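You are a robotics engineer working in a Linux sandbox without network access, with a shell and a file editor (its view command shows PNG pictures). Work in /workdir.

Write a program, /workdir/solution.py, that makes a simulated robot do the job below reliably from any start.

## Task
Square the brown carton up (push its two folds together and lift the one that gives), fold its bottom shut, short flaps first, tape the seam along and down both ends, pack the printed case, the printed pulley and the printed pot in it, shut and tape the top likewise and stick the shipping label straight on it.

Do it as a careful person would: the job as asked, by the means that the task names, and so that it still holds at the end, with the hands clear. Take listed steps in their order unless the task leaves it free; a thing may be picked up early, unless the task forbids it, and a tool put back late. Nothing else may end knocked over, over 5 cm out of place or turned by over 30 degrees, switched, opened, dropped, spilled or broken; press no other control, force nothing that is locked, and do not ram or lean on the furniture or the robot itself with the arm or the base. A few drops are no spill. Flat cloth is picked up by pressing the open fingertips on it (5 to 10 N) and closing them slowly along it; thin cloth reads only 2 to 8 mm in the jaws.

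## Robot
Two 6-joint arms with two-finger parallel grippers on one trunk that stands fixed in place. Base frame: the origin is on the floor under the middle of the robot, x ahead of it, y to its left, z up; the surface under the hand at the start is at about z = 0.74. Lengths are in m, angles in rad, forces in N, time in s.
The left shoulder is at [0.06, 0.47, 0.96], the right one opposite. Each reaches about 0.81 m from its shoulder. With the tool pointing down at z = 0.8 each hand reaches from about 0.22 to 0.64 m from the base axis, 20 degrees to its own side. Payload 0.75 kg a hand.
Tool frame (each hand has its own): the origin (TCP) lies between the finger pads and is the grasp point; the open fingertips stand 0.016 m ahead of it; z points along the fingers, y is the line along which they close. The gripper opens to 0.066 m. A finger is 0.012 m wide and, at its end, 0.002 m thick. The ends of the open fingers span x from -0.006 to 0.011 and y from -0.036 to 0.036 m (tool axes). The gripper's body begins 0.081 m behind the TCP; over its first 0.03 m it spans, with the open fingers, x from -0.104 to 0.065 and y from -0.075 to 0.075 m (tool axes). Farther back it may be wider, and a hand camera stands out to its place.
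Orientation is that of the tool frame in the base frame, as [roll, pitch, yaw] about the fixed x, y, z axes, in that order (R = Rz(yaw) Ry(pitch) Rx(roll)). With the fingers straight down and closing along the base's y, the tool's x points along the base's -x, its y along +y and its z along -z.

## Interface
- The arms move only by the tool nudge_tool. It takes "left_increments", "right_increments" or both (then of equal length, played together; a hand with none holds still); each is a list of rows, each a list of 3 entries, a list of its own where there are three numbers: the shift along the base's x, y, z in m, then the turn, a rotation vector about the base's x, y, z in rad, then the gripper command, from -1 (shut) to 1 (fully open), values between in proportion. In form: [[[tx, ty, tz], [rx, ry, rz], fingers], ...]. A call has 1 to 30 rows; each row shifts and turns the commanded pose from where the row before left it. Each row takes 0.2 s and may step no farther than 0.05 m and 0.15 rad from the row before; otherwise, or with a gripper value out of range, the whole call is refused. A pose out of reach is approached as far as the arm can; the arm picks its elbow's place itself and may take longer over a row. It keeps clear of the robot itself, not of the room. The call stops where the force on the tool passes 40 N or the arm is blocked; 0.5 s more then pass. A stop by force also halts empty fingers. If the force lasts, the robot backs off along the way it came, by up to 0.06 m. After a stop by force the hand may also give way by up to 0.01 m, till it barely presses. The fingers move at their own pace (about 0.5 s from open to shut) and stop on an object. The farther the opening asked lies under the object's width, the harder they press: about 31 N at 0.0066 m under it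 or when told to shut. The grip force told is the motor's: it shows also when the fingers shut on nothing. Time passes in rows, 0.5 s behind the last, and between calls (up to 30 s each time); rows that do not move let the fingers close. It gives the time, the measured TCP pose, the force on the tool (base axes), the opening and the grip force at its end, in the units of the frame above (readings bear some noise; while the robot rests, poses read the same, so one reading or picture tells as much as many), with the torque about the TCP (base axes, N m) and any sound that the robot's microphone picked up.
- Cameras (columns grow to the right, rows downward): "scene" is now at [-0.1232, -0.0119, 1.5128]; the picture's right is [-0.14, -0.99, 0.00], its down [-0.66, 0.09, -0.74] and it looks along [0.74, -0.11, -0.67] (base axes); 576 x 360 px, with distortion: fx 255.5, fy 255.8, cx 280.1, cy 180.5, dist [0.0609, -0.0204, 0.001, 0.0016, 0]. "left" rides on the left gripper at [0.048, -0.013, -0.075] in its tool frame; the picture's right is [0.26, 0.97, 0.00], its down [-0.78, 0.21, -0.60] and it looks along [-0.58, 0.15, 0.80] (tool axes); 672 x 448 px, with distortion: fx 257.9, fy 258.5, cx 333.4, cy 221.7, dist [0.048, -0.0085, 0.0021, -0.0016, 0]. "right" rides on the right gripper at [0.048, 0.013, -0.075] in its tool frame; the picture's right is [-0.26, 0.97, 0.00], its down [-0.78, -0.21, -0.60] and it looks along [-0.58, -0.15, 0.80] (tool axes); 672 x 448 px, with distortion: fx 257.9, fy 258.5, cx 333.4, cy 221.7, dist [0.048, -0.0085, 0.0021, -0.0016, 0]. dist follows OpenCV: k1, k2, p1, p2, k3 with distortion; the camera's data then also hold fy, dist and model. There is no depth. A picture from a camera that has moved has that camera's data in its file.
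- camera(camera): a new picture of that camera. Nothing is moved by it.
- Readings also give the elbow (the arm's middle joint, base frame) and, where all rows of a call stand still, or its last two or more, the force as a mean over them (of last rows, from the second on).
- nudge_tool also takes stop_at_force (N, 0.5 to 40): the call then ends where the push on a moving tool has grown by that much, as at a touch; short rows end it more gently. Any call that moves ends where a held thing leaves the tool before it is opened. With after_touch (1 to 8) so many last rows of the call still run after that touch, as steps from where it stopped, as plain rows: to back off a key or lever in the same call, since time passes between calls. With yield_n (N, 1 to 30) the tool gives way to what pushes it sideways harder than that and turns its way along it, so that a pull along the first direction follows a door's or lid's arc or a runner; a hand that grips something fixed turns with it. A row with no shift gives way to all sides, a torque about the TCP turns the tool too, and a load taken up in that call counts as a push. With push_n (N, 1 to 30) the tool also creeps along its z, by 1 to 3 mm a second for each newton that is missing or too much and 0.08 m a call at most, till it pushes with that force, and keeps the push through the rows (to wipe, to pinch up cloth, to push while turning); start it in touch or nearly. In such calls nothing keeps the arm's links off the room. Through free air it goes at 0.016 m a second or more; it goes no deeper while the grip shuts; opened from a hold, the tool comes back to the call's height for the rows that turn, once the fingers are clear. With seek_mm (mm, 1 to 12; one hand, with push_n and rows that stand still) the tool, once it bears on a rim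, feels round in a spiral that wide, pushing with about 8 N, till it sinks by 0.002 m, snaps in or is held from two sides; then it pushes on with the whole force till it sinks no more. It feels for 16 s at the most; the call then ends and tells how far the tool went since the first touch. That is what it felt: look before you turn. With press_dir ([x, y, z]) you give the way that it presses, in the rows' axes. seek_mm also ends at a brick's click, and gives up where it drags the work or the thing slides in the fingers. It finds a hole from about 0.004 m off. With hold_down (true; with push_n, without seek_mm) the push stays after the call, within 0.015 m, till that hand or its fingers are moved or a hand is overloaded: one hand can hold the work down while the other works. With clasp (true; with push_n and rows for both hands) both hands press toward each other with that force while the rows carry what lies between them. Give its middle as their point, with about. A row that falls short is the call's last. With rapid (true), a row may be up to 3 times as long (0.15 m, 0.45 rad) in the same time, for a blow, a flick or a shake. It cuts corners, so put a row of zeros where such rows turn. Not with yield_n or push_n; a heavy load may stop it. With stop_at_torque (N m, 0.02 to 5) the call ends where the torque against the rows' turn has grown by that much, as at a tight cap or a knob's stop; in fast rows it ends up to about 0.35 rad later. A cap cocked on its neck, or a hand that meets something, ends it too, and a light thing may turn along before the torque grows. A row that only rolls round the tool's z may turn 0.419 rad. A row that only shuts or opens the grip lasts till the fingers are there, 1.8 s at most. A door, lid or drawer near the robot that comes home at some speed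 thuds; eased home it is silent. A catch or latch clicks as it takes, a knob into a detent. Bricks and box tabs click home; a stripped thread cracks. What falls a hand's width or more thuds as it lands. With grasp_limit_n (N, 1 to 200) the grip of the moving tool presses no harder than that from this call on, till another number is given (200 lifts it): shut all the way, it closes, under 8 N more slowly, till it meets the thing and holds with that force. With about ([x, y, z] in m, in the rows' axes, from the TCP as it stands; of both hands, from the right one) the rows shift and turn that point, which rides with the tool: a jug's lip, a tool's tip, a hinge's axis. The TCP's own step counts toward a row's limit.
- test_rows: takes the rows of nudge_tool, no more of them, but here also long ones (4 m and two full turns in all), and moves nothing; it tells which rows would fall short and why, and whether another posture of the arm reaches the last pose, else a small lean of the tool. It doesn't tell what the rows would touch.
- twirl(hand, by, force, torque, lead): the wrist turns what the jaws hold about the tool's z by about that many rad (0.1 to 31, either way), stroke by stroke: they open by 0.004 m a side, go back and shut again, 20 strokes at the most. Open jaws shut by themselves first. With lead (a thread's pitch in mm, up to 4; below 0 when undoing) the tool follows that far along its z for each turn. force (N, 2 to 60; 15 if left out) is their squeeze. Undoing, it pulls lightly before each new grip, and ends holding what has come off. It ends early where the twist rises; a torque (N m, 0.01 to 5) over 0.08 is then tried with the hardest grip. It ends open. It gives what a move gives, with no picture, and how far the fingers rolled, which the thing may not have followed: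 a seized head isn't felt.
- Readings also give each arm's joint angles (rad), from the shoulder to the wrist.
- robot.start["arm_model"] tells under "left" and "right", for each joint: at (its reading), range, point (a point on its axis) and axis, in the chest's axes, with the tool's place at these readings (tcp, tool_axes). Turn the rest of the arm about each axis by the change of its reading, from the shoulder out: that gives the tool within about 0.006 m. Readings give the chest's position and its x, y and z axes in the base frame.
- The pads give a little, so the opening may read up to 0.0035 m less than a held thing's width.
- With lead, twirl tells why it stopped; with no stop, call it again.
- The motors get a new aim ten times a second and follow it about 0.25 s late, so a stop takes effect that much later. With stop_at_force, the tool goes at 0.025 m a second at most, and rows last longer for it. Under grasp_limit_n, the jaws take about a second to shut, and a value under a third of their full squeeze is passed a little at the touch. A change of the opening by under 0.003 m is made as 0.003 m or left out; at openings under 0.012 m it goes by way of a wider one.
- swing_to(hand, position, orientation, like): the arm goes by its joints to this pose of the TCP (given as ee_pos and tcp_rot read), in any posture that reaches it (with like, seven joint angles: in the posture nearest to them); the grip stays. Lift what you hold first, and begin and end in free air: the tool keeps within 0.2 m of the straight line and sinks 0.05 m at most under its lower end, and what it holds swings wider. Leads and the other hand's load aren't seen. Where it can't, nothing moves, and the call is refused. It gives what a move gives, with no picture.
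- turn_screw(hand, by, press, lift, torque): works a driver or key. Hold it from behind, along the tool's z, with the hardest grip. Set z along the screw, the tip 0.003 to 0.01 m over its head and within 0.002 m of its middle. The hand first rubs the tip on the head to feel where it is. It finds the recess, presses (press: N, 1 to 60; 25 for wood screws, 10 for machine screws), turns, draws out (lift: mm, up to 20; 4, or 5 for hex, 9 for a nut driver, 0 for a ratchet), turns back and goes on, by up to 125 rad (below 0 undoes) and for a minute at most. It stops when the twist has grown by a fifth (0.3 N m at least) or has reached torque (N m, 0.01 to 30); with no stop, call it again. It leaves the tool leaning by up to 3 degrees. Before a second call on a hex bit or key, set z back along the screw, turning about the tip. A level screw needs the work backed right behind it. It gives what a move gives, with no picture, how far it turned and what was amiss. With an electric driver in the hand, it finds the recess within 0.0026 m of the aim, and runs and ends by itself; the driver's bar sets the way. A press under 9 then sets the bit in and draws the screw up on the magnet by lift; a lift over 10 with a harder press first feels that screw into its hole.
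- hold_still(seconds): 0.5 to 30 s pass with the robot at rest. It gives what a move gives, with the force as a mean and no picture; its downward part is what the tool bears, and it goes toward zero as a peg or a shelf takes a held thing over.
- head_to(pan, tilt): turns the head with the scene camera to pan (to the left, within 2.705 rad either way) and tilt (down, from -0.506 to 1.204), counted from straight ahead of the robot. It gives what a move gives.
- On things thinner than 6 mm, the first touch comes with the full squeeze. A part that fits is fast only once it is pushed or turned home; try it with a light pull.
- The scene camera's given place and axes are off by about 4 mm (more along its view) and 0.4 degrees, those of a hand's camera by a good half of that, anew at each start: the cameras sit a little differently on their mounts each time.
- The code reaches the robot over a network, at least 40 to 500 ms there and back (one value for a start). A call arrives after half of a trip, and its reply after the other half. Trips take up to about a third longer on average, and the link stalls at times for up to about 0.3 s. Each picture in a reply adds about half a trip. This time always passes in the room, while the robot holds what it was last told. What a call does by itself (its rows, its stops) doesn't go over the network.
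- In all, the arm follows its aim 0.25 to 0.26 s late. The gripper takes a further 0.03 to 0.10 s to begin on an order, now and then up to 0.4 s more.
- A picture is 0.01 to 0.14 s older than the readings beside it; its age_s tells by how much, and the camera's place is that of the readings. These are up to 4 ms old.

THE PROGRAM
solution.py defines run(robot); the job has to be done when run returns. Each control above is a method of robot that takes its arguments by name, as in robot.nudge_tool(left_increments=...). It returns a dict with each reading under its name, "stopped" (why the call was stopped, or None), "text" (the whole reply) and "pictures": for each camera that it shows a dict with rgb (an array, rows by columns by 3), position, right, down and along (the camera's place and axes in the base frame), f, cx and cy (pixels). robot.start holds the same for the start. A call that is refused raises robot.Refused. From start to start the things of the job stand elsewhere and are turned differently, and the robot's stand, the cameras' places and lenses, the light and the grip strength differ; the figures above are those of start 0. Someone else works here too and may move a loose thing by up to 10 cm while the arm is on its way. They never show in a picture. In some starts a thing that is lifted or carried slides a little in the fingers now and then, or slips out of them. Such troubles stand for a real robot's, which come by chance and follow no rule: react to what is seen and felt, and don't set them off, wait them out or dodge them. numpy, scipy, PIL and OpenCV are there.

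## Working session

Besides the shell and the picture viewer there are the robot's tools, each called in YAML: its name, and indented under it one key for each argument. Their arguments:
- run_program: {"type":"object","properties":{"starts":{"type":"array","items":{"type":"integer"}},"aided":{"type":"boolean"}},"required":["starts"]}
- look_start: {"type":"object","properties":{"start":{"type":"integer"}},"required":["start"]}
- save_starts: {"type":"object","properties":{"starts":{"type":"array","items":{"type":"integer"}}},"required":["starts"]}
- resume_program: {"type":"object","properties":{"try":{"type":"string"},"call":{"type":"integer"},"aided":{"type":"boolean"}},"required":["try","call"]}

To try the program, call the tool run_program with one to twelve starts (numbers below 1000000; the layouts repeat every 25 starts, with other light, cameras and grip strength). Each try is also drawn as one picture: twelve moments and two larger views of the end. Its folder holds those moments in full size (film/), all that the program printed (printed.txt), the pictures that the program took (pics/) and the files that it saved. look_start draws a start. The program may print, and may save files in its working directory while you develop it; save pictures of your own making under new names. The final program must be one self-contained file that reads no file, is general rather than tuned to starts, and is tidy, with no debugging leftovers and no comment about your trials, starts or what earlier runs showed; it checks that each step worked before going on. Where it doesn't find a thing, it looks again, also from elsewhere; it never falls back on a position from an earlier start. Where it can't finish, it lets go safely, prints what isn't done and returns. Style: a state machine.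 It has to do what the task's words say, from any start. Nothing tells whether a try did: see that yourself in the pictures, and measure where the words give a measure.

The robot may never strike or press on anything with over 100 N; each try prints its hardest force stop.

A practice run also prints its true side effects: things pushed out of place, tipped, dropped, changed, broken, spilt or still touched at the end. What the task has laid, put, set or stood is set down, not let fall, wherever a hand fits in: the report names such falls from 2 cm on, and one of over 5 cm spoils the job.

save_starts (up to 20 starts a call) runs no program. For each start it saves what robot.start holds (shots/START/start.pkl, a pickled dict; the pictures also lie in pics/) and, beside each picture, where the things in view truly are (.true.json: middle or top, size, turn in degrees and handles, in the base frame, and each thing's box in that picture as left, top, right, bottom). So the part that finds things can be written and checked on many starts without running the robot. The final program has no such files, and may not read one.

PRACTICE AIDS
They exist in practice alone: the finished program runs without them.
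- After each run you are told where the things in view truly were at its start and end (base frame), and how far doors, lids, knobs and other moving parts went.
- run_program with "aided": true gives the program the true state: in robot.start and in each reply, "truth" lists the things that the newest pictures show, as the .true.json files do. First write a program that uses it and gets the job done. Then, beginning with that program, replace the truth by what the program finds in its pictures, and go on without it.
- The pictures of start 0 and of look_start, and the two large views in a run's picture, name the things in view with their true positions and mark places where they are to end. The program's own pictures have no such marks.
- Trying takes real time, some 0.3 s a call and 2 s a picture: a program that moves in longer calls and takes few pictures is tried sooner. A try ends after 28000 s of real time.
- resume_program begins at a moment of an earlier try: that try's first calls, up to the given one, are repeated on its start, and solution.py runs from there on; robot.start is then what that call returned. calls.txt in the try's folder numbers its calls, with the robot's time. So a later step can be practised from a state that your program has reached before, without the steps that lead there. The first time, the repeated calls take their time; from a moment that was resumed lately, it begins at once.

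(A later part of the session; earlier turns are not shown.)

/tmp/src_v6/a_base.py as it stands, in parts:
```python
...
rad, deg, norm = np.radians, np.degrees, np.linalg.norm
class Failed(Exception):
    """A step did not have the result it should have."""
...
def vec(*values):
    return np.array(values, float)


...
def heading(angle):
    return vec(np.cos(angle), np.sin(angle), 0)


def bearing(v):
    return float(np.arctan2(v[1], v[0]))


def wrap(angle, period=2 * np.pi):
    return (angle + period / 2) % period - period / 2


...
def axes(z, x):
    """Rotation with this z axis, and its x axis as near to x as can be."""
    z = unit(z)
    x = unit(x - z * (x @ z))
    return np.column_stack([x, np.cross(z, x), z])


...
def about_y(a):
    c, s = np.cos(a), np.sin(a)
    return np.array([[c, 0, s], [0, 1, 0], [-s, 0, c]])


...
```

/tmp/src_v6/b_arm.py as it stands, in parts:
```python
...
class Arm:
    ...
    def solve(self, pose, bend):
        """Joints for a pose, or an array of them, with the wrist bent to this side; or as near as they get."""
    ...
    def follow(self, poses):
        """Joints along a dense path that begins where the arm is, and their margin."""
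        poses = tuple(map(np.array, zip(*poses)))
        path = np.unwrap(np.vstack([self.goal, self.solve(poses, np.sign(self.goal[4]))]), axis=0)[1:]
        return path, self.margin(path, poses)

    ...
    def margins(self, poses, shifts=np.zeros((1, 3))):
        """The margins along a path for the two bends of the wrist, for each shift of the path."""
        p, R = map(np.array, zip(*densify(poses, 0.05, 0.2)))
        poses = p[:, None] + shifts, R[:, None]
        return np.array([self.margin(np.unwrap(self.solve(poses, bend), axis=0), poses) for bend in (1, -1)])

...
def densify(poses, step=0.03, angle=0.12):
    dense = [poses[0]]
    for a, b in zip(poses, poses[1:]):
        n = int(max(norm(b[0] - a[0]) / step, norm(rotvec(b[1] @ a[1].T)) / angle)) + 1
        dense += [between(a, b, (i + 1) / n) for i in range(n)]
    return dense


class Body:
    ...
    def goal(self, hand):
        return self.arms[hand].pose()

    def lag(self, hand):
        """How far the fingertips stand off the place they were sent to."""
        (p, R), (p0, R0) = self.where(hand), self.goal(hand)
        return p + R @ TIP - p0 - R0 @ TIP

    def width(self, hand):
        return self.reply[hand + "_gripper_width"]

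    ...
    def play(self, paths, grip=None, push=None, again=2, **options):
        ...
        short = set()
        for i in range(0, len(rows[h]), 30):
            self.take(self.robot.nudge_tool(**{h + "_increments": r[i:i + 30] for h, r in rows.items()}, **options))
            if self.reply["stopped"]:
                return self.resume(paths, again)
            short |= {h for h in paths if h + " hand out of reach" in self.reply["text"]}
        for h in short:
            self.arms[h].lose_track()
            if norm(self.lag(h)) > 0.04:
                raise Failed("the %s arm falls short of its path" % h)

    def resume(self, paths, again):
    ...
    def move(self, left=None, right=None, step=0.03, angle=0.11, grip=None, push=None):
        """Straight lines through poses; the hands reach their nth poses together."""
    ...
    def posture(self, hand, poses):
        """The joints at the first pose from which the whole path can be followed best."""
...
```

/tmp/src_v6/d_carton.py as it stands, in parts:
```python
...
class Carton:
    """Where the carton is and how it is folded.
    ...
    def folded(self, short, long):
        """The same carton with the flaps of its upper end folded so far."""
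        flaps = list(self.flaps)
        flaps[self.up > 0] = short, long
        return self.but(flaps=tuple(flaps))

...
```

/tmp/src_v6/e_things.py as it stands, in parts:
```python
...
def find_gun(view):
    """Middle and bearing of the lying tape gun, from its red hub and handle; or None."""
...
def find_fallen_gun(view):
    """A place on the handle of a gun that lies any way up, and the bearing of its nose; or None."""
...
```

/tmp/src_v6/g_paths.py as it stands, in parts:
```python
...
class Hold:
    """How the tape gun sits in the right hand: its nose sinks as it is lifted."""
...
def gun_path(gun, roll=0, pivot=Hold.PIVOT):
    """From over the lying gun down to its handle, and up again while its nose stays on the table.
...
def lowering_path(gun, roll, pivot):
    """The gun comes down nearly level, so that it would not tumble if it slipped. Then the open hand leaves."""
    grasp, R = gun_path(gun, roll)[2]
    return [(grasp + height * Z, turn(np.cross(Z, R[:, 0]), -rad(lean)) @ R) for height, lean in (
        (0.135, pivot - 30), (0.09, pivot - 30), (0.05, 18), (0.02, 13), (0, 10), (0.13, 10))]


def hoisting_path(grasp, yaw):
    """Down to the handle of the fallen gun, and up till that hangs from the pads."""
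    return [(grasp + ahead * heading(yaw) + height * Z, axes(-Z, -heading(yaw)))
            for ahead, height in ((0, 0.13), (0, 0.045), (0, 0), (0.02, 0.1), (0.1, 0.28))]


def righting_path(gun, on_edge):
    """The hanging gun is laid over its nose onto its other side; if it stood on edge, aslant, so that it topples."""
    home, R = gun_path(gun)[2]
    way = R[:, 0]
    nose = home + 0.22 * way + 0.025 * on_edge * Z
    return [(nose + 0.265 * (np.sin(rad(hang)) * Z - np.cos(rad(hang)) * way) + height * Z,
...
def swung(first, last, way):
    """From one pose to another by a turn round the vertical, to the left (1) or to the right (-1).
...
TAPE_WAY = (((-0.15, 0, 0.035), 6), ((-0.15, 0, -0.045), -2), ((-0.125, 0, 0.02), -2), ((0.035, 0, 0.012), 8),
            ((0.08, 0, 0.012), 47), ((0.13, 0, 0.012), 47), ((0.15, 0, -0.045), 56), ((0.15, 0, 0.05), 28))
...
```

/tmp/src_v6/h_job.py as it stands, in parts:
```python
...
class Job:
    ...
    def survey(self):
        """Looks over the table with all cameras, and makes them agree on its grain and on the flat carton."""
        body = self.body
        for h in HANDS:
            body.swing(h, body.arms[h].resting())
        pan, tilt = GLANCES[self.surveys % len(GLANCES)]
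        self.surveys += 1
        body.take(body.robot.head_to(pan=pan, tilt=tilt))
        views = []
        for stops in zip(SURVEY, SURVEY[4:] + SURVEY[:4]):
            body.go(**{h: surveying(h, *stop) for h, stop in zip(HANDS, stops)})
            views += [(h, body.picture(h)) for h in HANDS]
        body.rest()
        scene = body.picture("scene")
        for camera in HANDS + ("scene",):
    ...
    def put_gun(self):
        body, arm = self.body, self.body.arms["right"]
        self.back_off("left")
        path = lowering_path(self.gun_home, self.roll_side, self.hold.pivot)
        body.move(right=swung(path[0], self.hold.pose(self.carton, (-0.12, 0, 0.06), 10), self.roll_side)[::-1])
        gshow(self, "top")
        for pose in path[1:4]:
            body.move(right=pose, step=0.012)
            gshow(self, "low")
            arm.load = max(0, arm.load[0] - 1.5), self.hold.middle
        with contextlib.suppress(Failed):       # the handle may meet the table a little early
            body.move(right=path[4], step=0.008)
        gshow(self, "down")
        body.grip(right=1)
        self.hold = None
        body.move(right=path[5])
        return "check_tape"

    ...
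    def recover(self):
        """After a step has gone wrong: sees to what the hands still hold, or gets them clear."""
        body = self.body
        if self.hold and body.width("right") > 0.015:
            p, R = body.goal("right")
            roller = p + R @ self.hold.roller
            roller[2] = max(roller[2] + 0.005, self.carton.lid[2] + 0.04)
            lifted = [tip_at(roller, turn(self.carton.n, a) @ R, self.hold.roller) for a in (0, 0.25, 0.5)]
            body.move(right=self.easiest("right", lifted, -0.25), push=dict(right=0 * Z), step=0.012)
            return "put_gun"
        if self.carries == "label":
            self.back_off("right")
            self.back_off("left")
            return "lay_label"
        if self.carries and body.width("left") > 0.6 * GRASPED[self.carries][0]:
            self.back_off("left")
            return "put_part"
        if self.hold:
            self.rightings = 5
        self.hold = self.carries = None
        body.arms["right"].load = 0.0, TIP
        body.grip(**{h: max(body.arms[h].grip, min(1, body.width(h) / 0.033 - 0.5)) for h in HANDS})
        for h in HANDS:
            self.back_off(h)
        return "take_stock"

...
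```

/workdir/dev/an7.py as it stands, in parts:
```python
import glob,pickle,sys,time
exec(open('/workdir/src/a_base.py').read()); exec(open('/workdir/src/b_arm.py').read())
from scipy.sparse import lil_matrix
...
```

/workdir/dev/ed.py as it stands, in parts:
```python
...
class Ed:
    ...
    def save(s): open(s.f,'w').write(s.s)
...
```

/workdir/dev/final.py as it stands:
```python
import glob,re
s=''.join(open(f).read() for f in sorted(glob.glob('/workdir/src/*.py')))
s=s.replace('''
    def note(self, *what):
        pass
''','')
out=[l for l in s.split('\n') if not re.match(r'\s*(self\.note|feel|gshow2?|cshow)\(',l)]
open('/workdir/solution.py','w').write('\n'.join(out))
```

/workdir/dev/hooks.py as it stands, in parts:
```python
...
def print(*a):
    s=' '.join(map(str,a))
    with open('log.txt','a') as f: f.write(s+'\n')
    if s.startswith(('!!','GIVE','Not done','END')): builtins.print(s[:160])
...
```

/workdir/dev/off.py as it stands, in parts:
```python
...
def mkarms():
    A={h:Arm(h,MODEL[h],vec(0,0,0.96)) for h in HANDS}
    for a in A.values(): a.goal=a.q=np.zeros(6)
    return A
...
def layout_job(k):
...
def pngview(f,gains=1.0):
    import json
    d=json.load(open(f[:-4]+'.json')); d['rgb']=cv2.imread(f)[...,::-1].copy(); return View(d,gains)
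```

```bash
cd /workdir; ls runs/162_start345/film runs/162_start341/film; sed -n 405,446p runs/162_start345/calls.txt | tr '\n' ';'; echo; sed -n 346,380p runs/162_start341/calls.txt | tr '\n' ';'; echo;  sed -n 280,302p runs/162_start341/calls.txt | tr '\n' ';'; ls runs/162_start341/pics | tail -8; cat dev/off.py | head -60
python3 - <<'E'
from PIL import Image
import glob
fs=sorted(glob.glob('/workdir/runs/162_start345/film/*'))
print(fs)
ims=[Image.open(f).convert('RGB') for f in fs[-4:]]
w,h=ims[0].size
S=Image.new('RGB',(1400,2*int(700*h/w)))
for i,im in enumerate(ims): S.paste(im.resize((700,int(700*h/w))),((i%2)*700,(i//2)*int(700*h/w)))
S.save('/tmp/a.png')
E
```

```text
runs/162_start341/film:
00_0s.png
01_40s.png
02_90s.png
03_116s.png
04_153s.png
05_196s.png
06_267s.png
07_368s.png
08_422s.png
09_495s.png
10_575s.png
11_613s.png

runs/162_start345/film:
00_0s.png
01_68s.png
02_135s.png
03_188s.png
04_272s.png
05_390s.png
06_478s.png
07_516s.png
08_551s.png
09_604s.png
10_739s.png
11_824s.png
405 716.7 s nudge_tool;406 718.3 s nudge_tool;407 719.3 s nudge_tool;408 720.7 s nudge_tool;409 721.7 s nudge_tool;410 723.2 s nudge_tool;411 724.2 s nudge_tool;412 725.6 s nudge_tool;413 726.5 s nudge_tool;414 728.1 s nudge_tool;415 729.2 s nudge_tool;416 730.6 s nudge_tool;417 731.5 s nudge_tool;418 733.1 s nudge_tool;419 734.1 s nudge_tool;420 735.5 s nudge_tool;421 736.6 s nudge_tool;422 738.2 s nudge_tool;423 739.2 s nudge_tool;424 740.5 s nudge_tool;425 741.5 s nudge_tool;426 743.1 s nudge_tool;427 744.1 s nudge_tool;428 745.5 s nudge_tool;429 746.4 s nudge_tool;430 748.0 s nudge_tool;431 749.0 s nudge_tool;432 750.4 s nudge_tool;433 751.4 s nudge_tool;434 752.9 s nudge_tool;435 753.9 s nudge_tool;436 755.3 s nudge_tool;437 756.2 s nudge_tool;438 757.8 s nudge_tool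;439 759.0 s nudge_tool;440 760.5 s nudge_tool;441 761.4 s nudge_tool;442 763.0 s nudge_tool;443 764.0 s nudge_tool;444 765.4 s nudge_tool;445 766.4 s nudge_tool;446 768.0 s nudge_tool;
346 570.0 s nudge_tool;347 573.4 s nudge_tool;348 574.4 s swing_to;349 574.7 s camera;350 575.7 s camera;351 580.6 s nudge_tool;352 581.8 s nudge_tool;353 583.3 s nudge_tool;354 584.8 s nudge_tool;355 586.3 s nudge_tool;356 587.2 s nudge_tool;357 588.2 s nudge_tool;358 589.2 s nudge_tool;359 590.2 s nudge_tool;360 591.2 s nudge_tool;361 592.1 s nudge_tool;362 593.1 s nudge_tool;363 594.1 s nudge_tool;364 595.1 s nudge_tool;365 596.1 s nudge_tool;366 597.1 s nudge_tool;367 598.1 s nudge_tool;368 599.1 s nudge_tool;369 600.1 s nudge_tool;370 601.5 s nudge_tool;371 602.5 s nudge_tool;372 604.0 s nudge_tool;373 605.0 s nudge_tool;374 606.6 s nudge_tool;375 611.4 s nudge_tool;376 612.5 s swing_to;
280 478.2 s nudge_tool;281 479.2 s nudge_tool;282 480.4 s nudge_tool;283 481.5 s nudge_tool;284 482.5 s nudge_tool;285 483.7 s nudge_tool;286 484.7 s nudge_tool;287 485.9 s nudge_tool;288 487.0 s nudge_tool;289 488.2 s nudge_tool;290 488.5 s camera;291 489.6 s nudge_tool;292 491.0 s nudge_tool;293 491.3 s camera;294 492.6 s nudge_tool;295 493.8 s nudge_tool;296 495.0 s nudge_tool;297 495.2 s camera;298 496.6 s nudge_tool;299 497.7 s nudge_tool;300 498.9 s nudge_tool;301 499.2 s camera;302 500.5 s nudge_tool;341_left.json
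341_left.png
343_left.json
343_left.png
387_scene.json
387_scene.png
388_scene.json
388_scene.png
import glob,pickle,sys,time,os
for f in sorted(glob.glob('/workdir/src/*.py')): exec(compile(open(f).read(),f,'exec'))
np.set_printoptions(precision=2,suppress=True,linewidth=200)
def mm(v): return (1e3*np.asarray(v)).round(1)
MODEL=pickle.load(open('/workdir/shots/0/start.pkl','rb'))['arm_model']
def mkarms():
    A={h:Arm(h,MODEL[h],vec(0,0,0.96)) for h in HANDS}
    for a in A.values(): a.goal=a.q=np.zeros(6)
    return A
def loadview(f,arms=None):
    d=pickle.load(open(f,'rb')); v=View(d['pic'],d.get('gains',1.0)); v.T=d['T']; v.truth={t['name'].replace('brown carton ',''):t for t in d['truth'] or []}; v.file=f; v.reply=d['r']
    h={'l':'left','r':'right','s':'scene'}[f[-5]]
    if h!='scene':
        a=(arms or mkarms())[h]; v.joints=np.array(d['r'][h+'_joint angles'])[Arm.JOINTS]*a.signs
    if 'pose' in d: v.p,v.R=d['pose']
    return h,v
def hsv(v): return cv2.cvtColor(v.rgb,cv2.COLOR_RGB2HSV)
def true_carton(T,seen=None):
    """centre, R, shear"""
    S={k:v for k,v in T.items() if seen is None or k in seen}
    th=S['left wall']['now'] if 'left wall' in S else 180-S['back wall']['now'] if 'back wall' in S else S['right wall']['now'] if 'right wall' in S else 90
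    e=vec(np.cos(rad(th)),0,np.sin(rad(th))); P=[];Q=[];D=[];E=[]; f=-0.075*e
    M={'front':(f,0.0505,-X),'back':(f+0.15*e,0.0505,X),'left':(f+0.075*e-0.11*X,0.0465,e),'right':(f+0.075*e+0.11*X,0.0465,-e)}
    for s_,(p,hv,ax) in M.items():
        for n,sg in (('bottom',-1),('top',1)):
            t=S.get(f'{s_} {n} flap')
            if t: P.append(p+sg*hv*Y); Q.append(t['pivot']); D.append(-sg*ax); E.append(t['axis'])
    if len(P)<2: return None
    for n in ('left wall','back wall'):
        if n in S: D.append(-Y); E.append(S[n]['axis'])
    P,Q,D,E=map(np.array,(P,Q,D,E))
    R=Rotation.align_vectors(np.vstack([Q-Q.mean(0),0.05*E]),np.vstack([P-P.mean(0),0.05*D]))[0].as_matrix()
    return Q.mean(0)-R@P.mean(0),R,th
def overlay(v,c,scale=3,box=None,im=None):
    pts,_=c.edges(0.006); pts=pts[~c.hides(pts,v.p)]
    if im is None: im=cv2.resize(v.rgb,None,fx=scale,fy=scale,interpolation=cv2.INTER_CUBIC)
    for p in (v.project(pts)+0.5)*scale-0.5: cv2.circle(im,(int(round(p[0])),int(round(p[1]))),1,(0,255,255),-1)
    return im if box is None else im[box[1]*scale:box[3]*scale,box[0]*scale:box[2]*scale]
class FakeRobot:
    start=pickle.load(open('/workdir/shots/0/start.pkl','rb'))
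def layout_job(k):
    L=pickle.load(open('/workdir/dev/L.pkl','rb'))[k]; T=L['T']; j=Job(FakeRobot()); c,R,th=true_carton(T)
    j.carton=Carton(c,bearing(R[:,0]),0,2); j.room.front,back=L['lim']; j.room.put("leaflet", vec(back + 0.1, 0, 0), 0, (0.2, 1.2), 1.0)
    g=L['gun'] or (vec(0.42,-0.34,0.769),0.0)
    if 'red tape gun' in T: g=vec(*T['red tape gun']['centre']),rad(T['red tape gun']['yaw'])
    t=T['shipping label']; G=globals(); old=G['find_gun'],G['find_part'],G['find_feeder']
    G['find_gun']=lambda v:g; G['find_part']=lambda v,n,f=0.749:(vec(*T['printed '+n]['centre'][:2],f),rad(T['printed '+n]['yaw'])); G['find_feeder']=lambda v:(vec(*t['centre']),rad(t['yaw']+90),1)
    j.note_things(None); G['find_gun'],G['find_part'],G['find_feeder']=old
    for h in HANDS: j.body.arms[h].goal=j.body.arms[h].resting()
    return j
def undump(o):
    if isinstance(o,tuple) and len(o)==3 and isinstance(o[0],str) and o[0]=='obj':
        x=object.__new__(globals()[o[1]]); x.__dict__.update(undump(o[2])); return x
    if isinstance(o,dict): return {k:undump(v) for k,v in o.items()}
    if isinstance(o,(list,tuple)): return type(o)(undump(v) for v in o)
    return o
def ckjob(run,n):
    state,n,T,d=pickle.load(open(f'/workdir/runs/{run}/ck_{n}.pkl','rb')); j=undump(d); j.T=T; return j
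def true_gun(G):
    c=vec(*G['centre']); d=vec(*G['handles'][0])-c
['/workdir/runs/162_start345/film/00_0s.png', '/workdir/runs/162_start345/film/01_68s.png', '/workdir/runs/162_start345/film/02_135s.png', '/workdir/runs/162_start345/film/03_188s.png', '/workdir/runs/162_start345/film/04_272s.png', '/workdir/runs/162_start345/film/05_390s.png', '/workdir/runs/162_start345/film/06_478s.png', '/workdir/runs/162_start345/film/07_516s.png', '/workdir/runs/162_start345/film/08_551s.png', '/workdir/runs/162_start345/film/09_604s.png', '/workdir/runs/162_start345/film/10_739s.png', '/workdir/runs/162_start345/film/11_824s.png']
```

View /tmp/a.png

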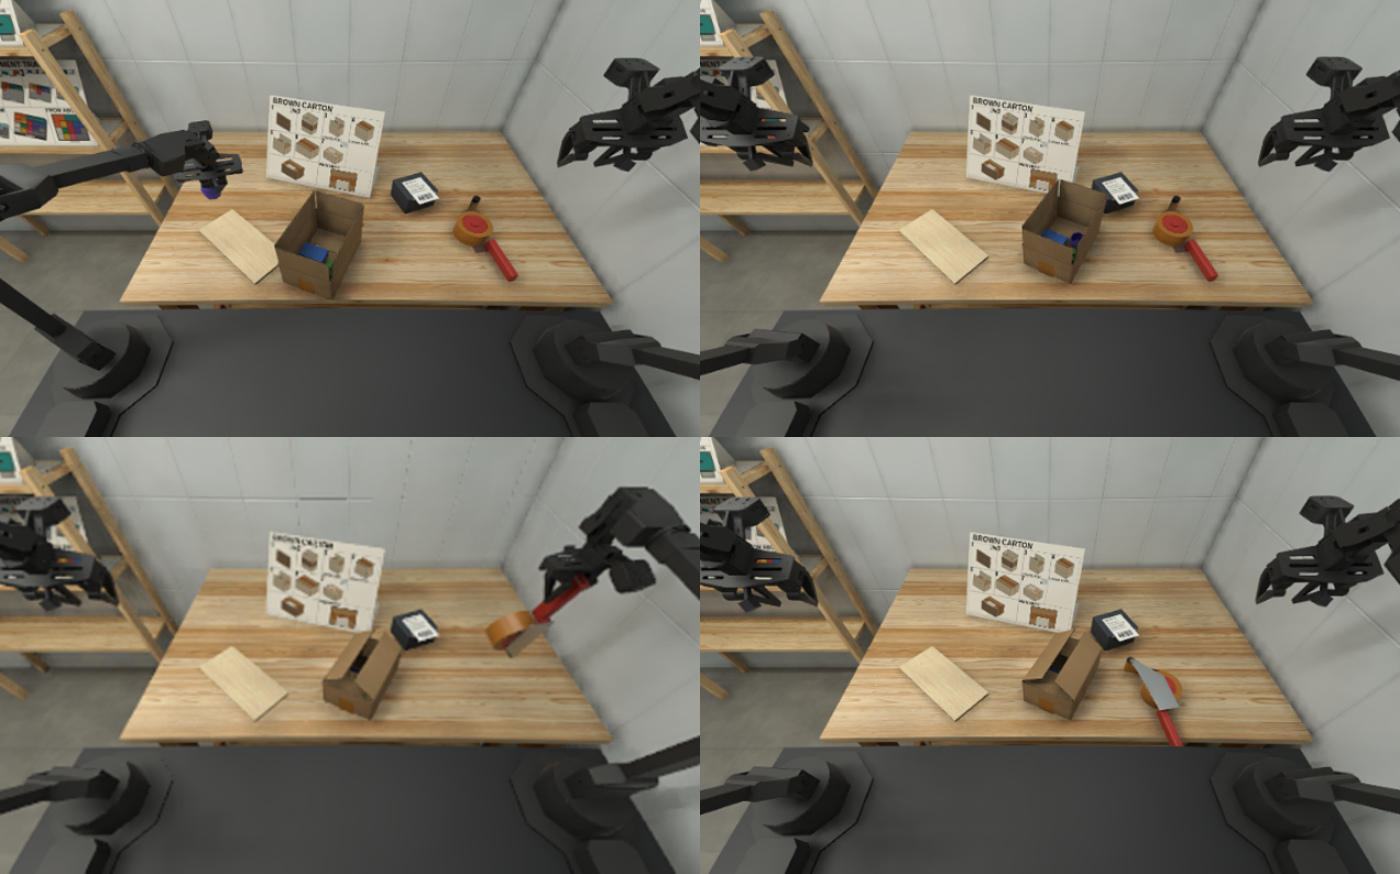

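```bash
cd /workdir; export OMP_NUM_THREADS=1; cat > /tmp/t.py <<'E'
exec(open('/workdir/dev/off.py').read())
A=mkarms(); a=A['right']
print(a.limits.T, a.hand, a.shoulder)
v=pngview('/workdir/runs/162_start341/pics/388_scene.png') if True else None
v=v[1] if isinstance(v,tuple) else v
v.gains=1
f=find_fallen_gun(v); print(f and (f[0],np.degrees(f[1])), find_gun(v))
g,yaw=f or (vec(0.245,-0.53,0.765),rad(77))
P=hoisting_path(g,yaw)
print(a.margins(P)[:,0])
for p in P: print(p[0],[ (a.solve(p,b), round(float(a.margins([p,p])[i,0]),2)) for i,b in enumerate((1,-1))])
E
python3 /tmp/t.py; grep -n "def easiest" -A3 src/h_job.py; grep -n "def from_shoulder" -A4 src/*.py; sed -n 166,172p src/g_paths.py
```

```text
[[-3.05 -1.82  0.03 -3.05 -1.83 -3.05]
 [ 3.05  1.22  3.11  3.05  2.2   3.05]] 0.1997151471471305 [ 0.06 -0.47  0.96]
(array([ 0.22, -0.54,  0.77]), np.float64(85.77181810715692)) None
[ 0.19 -0.09]
[ 0.22 -0.54  0.9 ] [(array([-0.42, -0.45,  2.59, -0.  ,  1.  , -1.92]), 0.52), (array([-0.42, -0.45,  2.59,  3.14, -1.  ,  1.23]), -0.09)]
[ 0.22 -0.54  0.81] [(array([-0.42, -0.13,  2.72, -0.  ,  0.55, -1.92]), 0.38), (array([-0.42, -0.13,  2.72,  3.14, -0.55,  1.23]), -0.09)]
[ 0.22 -0.54  0.77] [(array([-0.42,  0.11,  2.75, -0.  ,  0.29, -1.92]), 0.19), (array([-0.42,  0.11,  2.75,  3.14, -0.29,  1.23]), -0.09)]
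[ 0.22 -0.52  0.87] [(array([-0.31, -0.38,  2.66, -0.  ,  0.86, -1.81]), 0.44), (array([-0.31, -0.38,  2.66,  3.14, -0.86,  1.34]), -0.09)]
[ 0.23 -0.44  1.05] [(array([ 0.16, -0.63,  2.18,  0.  ,  1.6 , -1.33]), 0.6), (array([ 0.16, -0.63,  2.18, -3.14, -1.6 ,  1.81]), -0.09)]
806:    def easiest(self, hand, poses, enough=1.0):
807-        return max(poses, key=lambda pose: self.reach([(hand, [pose])], most=enough)[0])
808-
809-    def place_shut(self):
src/g_paths.py:9:def from_shoulder(hand, point):
src/g_paths.py-10-    return unit((point - vec(0.06, 0.47 * side(hand), 0)) * LEVEL)
src/g_paths.py-11-
src/g_paths.py-12-
src/g_paths.py-13-def looking(place, target, roll):
def lowering_path(gun, roll, pivot):
    """The gun comes down nearly level, so that it would not tumble if it slipped. Then the open hand leaves."""
    grasp, R = gun_path(gun, roll)[2]
    return [(grasp + height * Z, turn(np.cross(Z, R[:, 0]), -rad(lean)) @ R) for height, lean in (
        (0.135, pivot - 30), (0.09, pivot - 30), (0.05, 18), (0.02, 13), (0, 10), (0.13, 10))]
```

View /workdir/runs/162_start341/pics/388_scene.png

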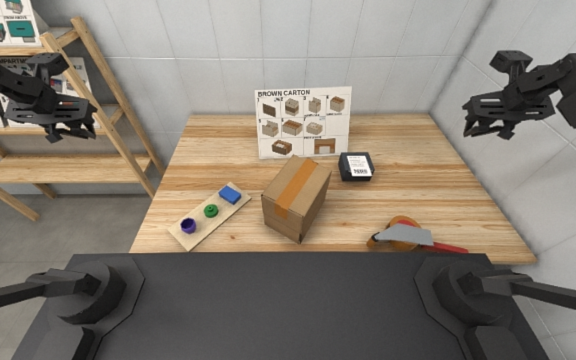

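```bash
cd /workdir; export OMP_NUM_THREADS=1; cp -r src /tmp/src_v6b; python3 - <<'E'
def rep(f,a,b):
    s=open(f).read(); assert s.count(a)==1,(f,a,s.count(a)); open(f,'w').write(s.replace(a,b))
rep('src/b_arm.py','''            if norm(self.lag(h)) > 0.04:
                raise Failed("the %s arm falls short''','''            if norm(self.lag(h)) > 0.04:
                self.arms[h].goal = self.arms[h].q
                raise Failed("the %s arm falls short''')
rep('src/g_paths.py','''    """Down to the handle of the fallen gun, and up till that hangs from the pads."""
    return [(grasp + ahead * heading(yaw) + height * Z, axes(-Z, -heading(yaw)))
            for ahead, height in ((0, 0.13), (0, 0.045), (0, 0), (0.02, 0.1), (0.1, 0.28))]
''','''    """Down to the handle of the fallen gun, and up till that hangs from the pads.

    Near the trunk the hand leans away from it.
    """
    near = np.clip((0.3 - grasp[0]) / 0.08, 0, 1)
    return [(grasp + ahead * heading(yaw) + height * Z + near * vec(out, 0, 0.005),
             about_y(near * rad(lean)) @ axes(-Z, -heading(yaw)))
            for ahead, height, out, lean in ((0, 0.13, 0.06, 25), (0, 0.045, 0.021, 25), (0, 0, 0, 25),
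                                             (0.02, 0.1, 0.04, 15), (0.1, 0.28, 0.08, 0))]
''')
rep('src/h_job.py','''        body.move(right=swung(path[0], self.hold.pose(self.carton, (-0.12, 0, 0.06), 10), self.roll_side)[::-1])
''','''        back = swung(path[0], self.hold.pose(self.carton, (-0.12, 0, 0.06), 10), self.roll_side)[::-1]
        turns = [abs(wrap(bearing(R[:, 1]) - bearing(body.goal("right")[1][:, 1]))) for _, R in back]
        body.move(right=back[np.argmin(turns) if turns[0] > 0.7 else 0:])      # the hand may be part of the way back
''')
rep('src/h_job.py','''        if self.hold:
            self.rightings = 5
        self.hold = self.carries = None
''','''        self.hold = self.carries = None
''')
rep('src/h_job.py','''        body = self.body
        if self.hold and body.width("right") > 0.015:
''','''        body = self.body
        if self.hold:
            self.rightings = 5
        if self.hold and body.width("right") > 0.015:
''')
E
grep -n "def right_carton" -A2 src/h_job.py
cat > /tmp/t.py <<'E'
exec(open('/workdir/dev/off.py').read())
A=mkarms(); a=A['right']
for g,yaw in ((vec(0.22,-0.54,0.765),rad(86)),(vec(0.22,-0.40,0.765),rad(-80)),(vec(0.24,-0.36,0.765),rad(20)),(vec(0.35,-0.36,0.765),rad(20))):
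    P=hoisting_path(g,yaw); print(a.margins(P)[:,0], P[2][1][:,2])
# put_gun from every point of take_gun's way
import itertools
for k in (20,16,3,7):
    j=layout_job(k); a=j.body.arms['right']; c=Carton(vec(0.42,-0.05,0.79),rad(-30),1,90).folded(90,90); h=Hold()
    P=gun_path(j.gun); a.goal=j.body.posture('right',P); side_=np.sign(a.goal[5]); P=gun_path(j.gun,side_)
    way=P+swung(P[-1],h.pose(c,*TAPE_WAY[0]),side_); out=[]
    for i,pose in enumerate(way):
        a.goal=a.follow(densify([a.pose(),pose]))[0][-1]
        if i<4: continue
        L=lowering_path(j.gun,side_,h.pivot); back=swung(L[0],h.pose(c,(-0.12,0,0.06),10),side_)[::-1]
        turns=[abs(wrap(bearing(R[:,1])-bearing(a.pose()[1][:,1]))) for _,R in back]
        s=np.argmin(turns) if turns[0]>0.7 else 0
        out.append((int(s),round(float(a.follow(densify([a.pose()]+back[s:]))[1]),2),round(float(a.follow(densify([a.pose()]+back))[1]),2)))
    print(k,side_,out[::2])
E
python3 /tmp/t.py
```

```text
678:    def right_carton(self):
679-        """An upended carton has the same outline either way round; the tape tells whether its bottom faces the robot."""
680-        now, ahead = self.carton, heading(self.carton.yaw)
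[ 0.64 -0.09] [-0.42  0.   -0.91]
[ 0.64 -0.09] [-0.42  0.   -0.91]
[ 0.64 -0.15] [-0.32  0.   -0.95]
[ 0.44 -0.09] [ 0.  0. -1.]
20 -1.0 [(15, 0.1, -0.01), (15, 0.09, -0.01), (15, 0.06, -0.01), (15, 0.07, -0.01), (13, 0.21, -0.01), (11, 0.21, -0.01), (9, 0.21, -0.01), (7, 0.21, -0.01), (0, -0.01, -0.01), (0, -0.01, -0.01), (0, -0.01, -0.01)]
16 1.0 [(15, 0.46, -5.44), (15, 0.41, -5.44), (15, 0.35, -5.44), (15, 0.36, -5.44), (13, 0.47, -5.44), (11, 0.5, -0.01), (9, 0.55, -0.01), (7, 0.53, -0.01), (5, 0.53, -0.01), (3, 0.53, -0.01), (0, -0.01, -0.01)]
3 1.0 [(15, 0.24, -5.75), (15, 0.2, -5.75), (15, 0.16, -5.75), (15, 0.17, -5.75), (13, 0.43, -5.75), (11, 0.43, -0.01), (9, 0.49, -0.01), (7, 0.47, -0.01), (5, 0.47, -0.01), (3, 0.47, -0.01), (0, -0.01, -0.01)]
7 1.0 [(15, 0.5, -5.43), (15, 0.45, -5.43), (15, 0.4, -5.43), (15, 0.42, -5.43), (13, 0.42, -5.43), (11, 0.48, -0.01), (9, 0.53, -0.01), (7, 0.52, -0.01), (5, 0.48, -0.01), (3, 0.48, -0.01), (0, -0.01, -0.01)]
```

```bash
cd /workdir; python3 - <<'E'
f='src/h_job.py'; s=open(f).read()
a='"""An upended carton has the same outline either way round; the tape tells whether its bottom faces the robot."""'
assert a in s
open(f,'w').write(s.replace(a,'"""An upended carton looks alike either way round; the tape tells whether its bottom faces the robot."""'))
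E
python3 dev/final.py; python3 -m py_compile solution.py && python3 -c "import solution" && echo ok; cp solution.py dev/final_v7.py; cp -r src /tmp/src_v7; diff dev/final_v6.py solution.py; awk 'length>120' solution.py | wc -l
```

```text
ok
283a284
>                 self.arms[h].goal = self.arms[h].q
1176,1178c1177,1185
<     """Down to the handle of the fallen gun, and up till that hangs from the pads."""
<     return [(grasp + ahead * heading(yaw) + height * Z, axes(-Z, -heading(yaw)))
<             for ahead, height in ((0, 0.13), (0, 0.045), (0, 0), (0.02, 0.1), (0.1, 0.28))]
---
>     """Down to the handle of the fallen gun, and up till that hangs from the pads.
> 
>     Near the trunk the hand leans away from it.
>     """
>     near = np.clip((0.3 - grasp[0]) / 0.08, 0, 1)
>     return [(grasp + ahead * heading(yaw) + height * Z + near * vec(out, 0, 0.005),
>              about_y(near * rad(lean)) @ axes(-Z, -heading(yaw)))
>             for ahead, height, out, lean in ((0, 0.13, 0.06, 25), (0, 0.045, 0.021, 25), (0, 0, 0, 25),
>                                              (0.02, 0.1, 0.04, 15), (0.1, 0.28, 0.08, 0))]
1951c1958,1960
<         body.move(right=swung(path[0], self.hold.pose(self.carton, (-0.12, 0, 0.06), 10), self.roll_side)[::-1])
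---
>         back = swung(path[0], self.hold.pose(self.carton, (-0.12, 0, 0.06), 10), self.roll_side)[::-1]
>         turns = [abs(wrap(bearing(R[:, 1]) - bearing(body.goal("right")[1][:, 1]))) for _, R in back]
>         body.move(right=back[np.argmin(turns) if turns[0] > 0.7 else 0:])      # the hand may be part of the way back
2026c2035
<         """An upended carton has the same outline either way round; the tape tells whether its bottom faces the robot."""
---
>         """An upended carton looks alike either way round; the tape tells whether its bottom faces the robot."""
2272a2282,2283
>         if self.hold:
>             self.rightings = 5
2287,2288d2297
<         if self.hold:
<             self.rightings = 5
0
```

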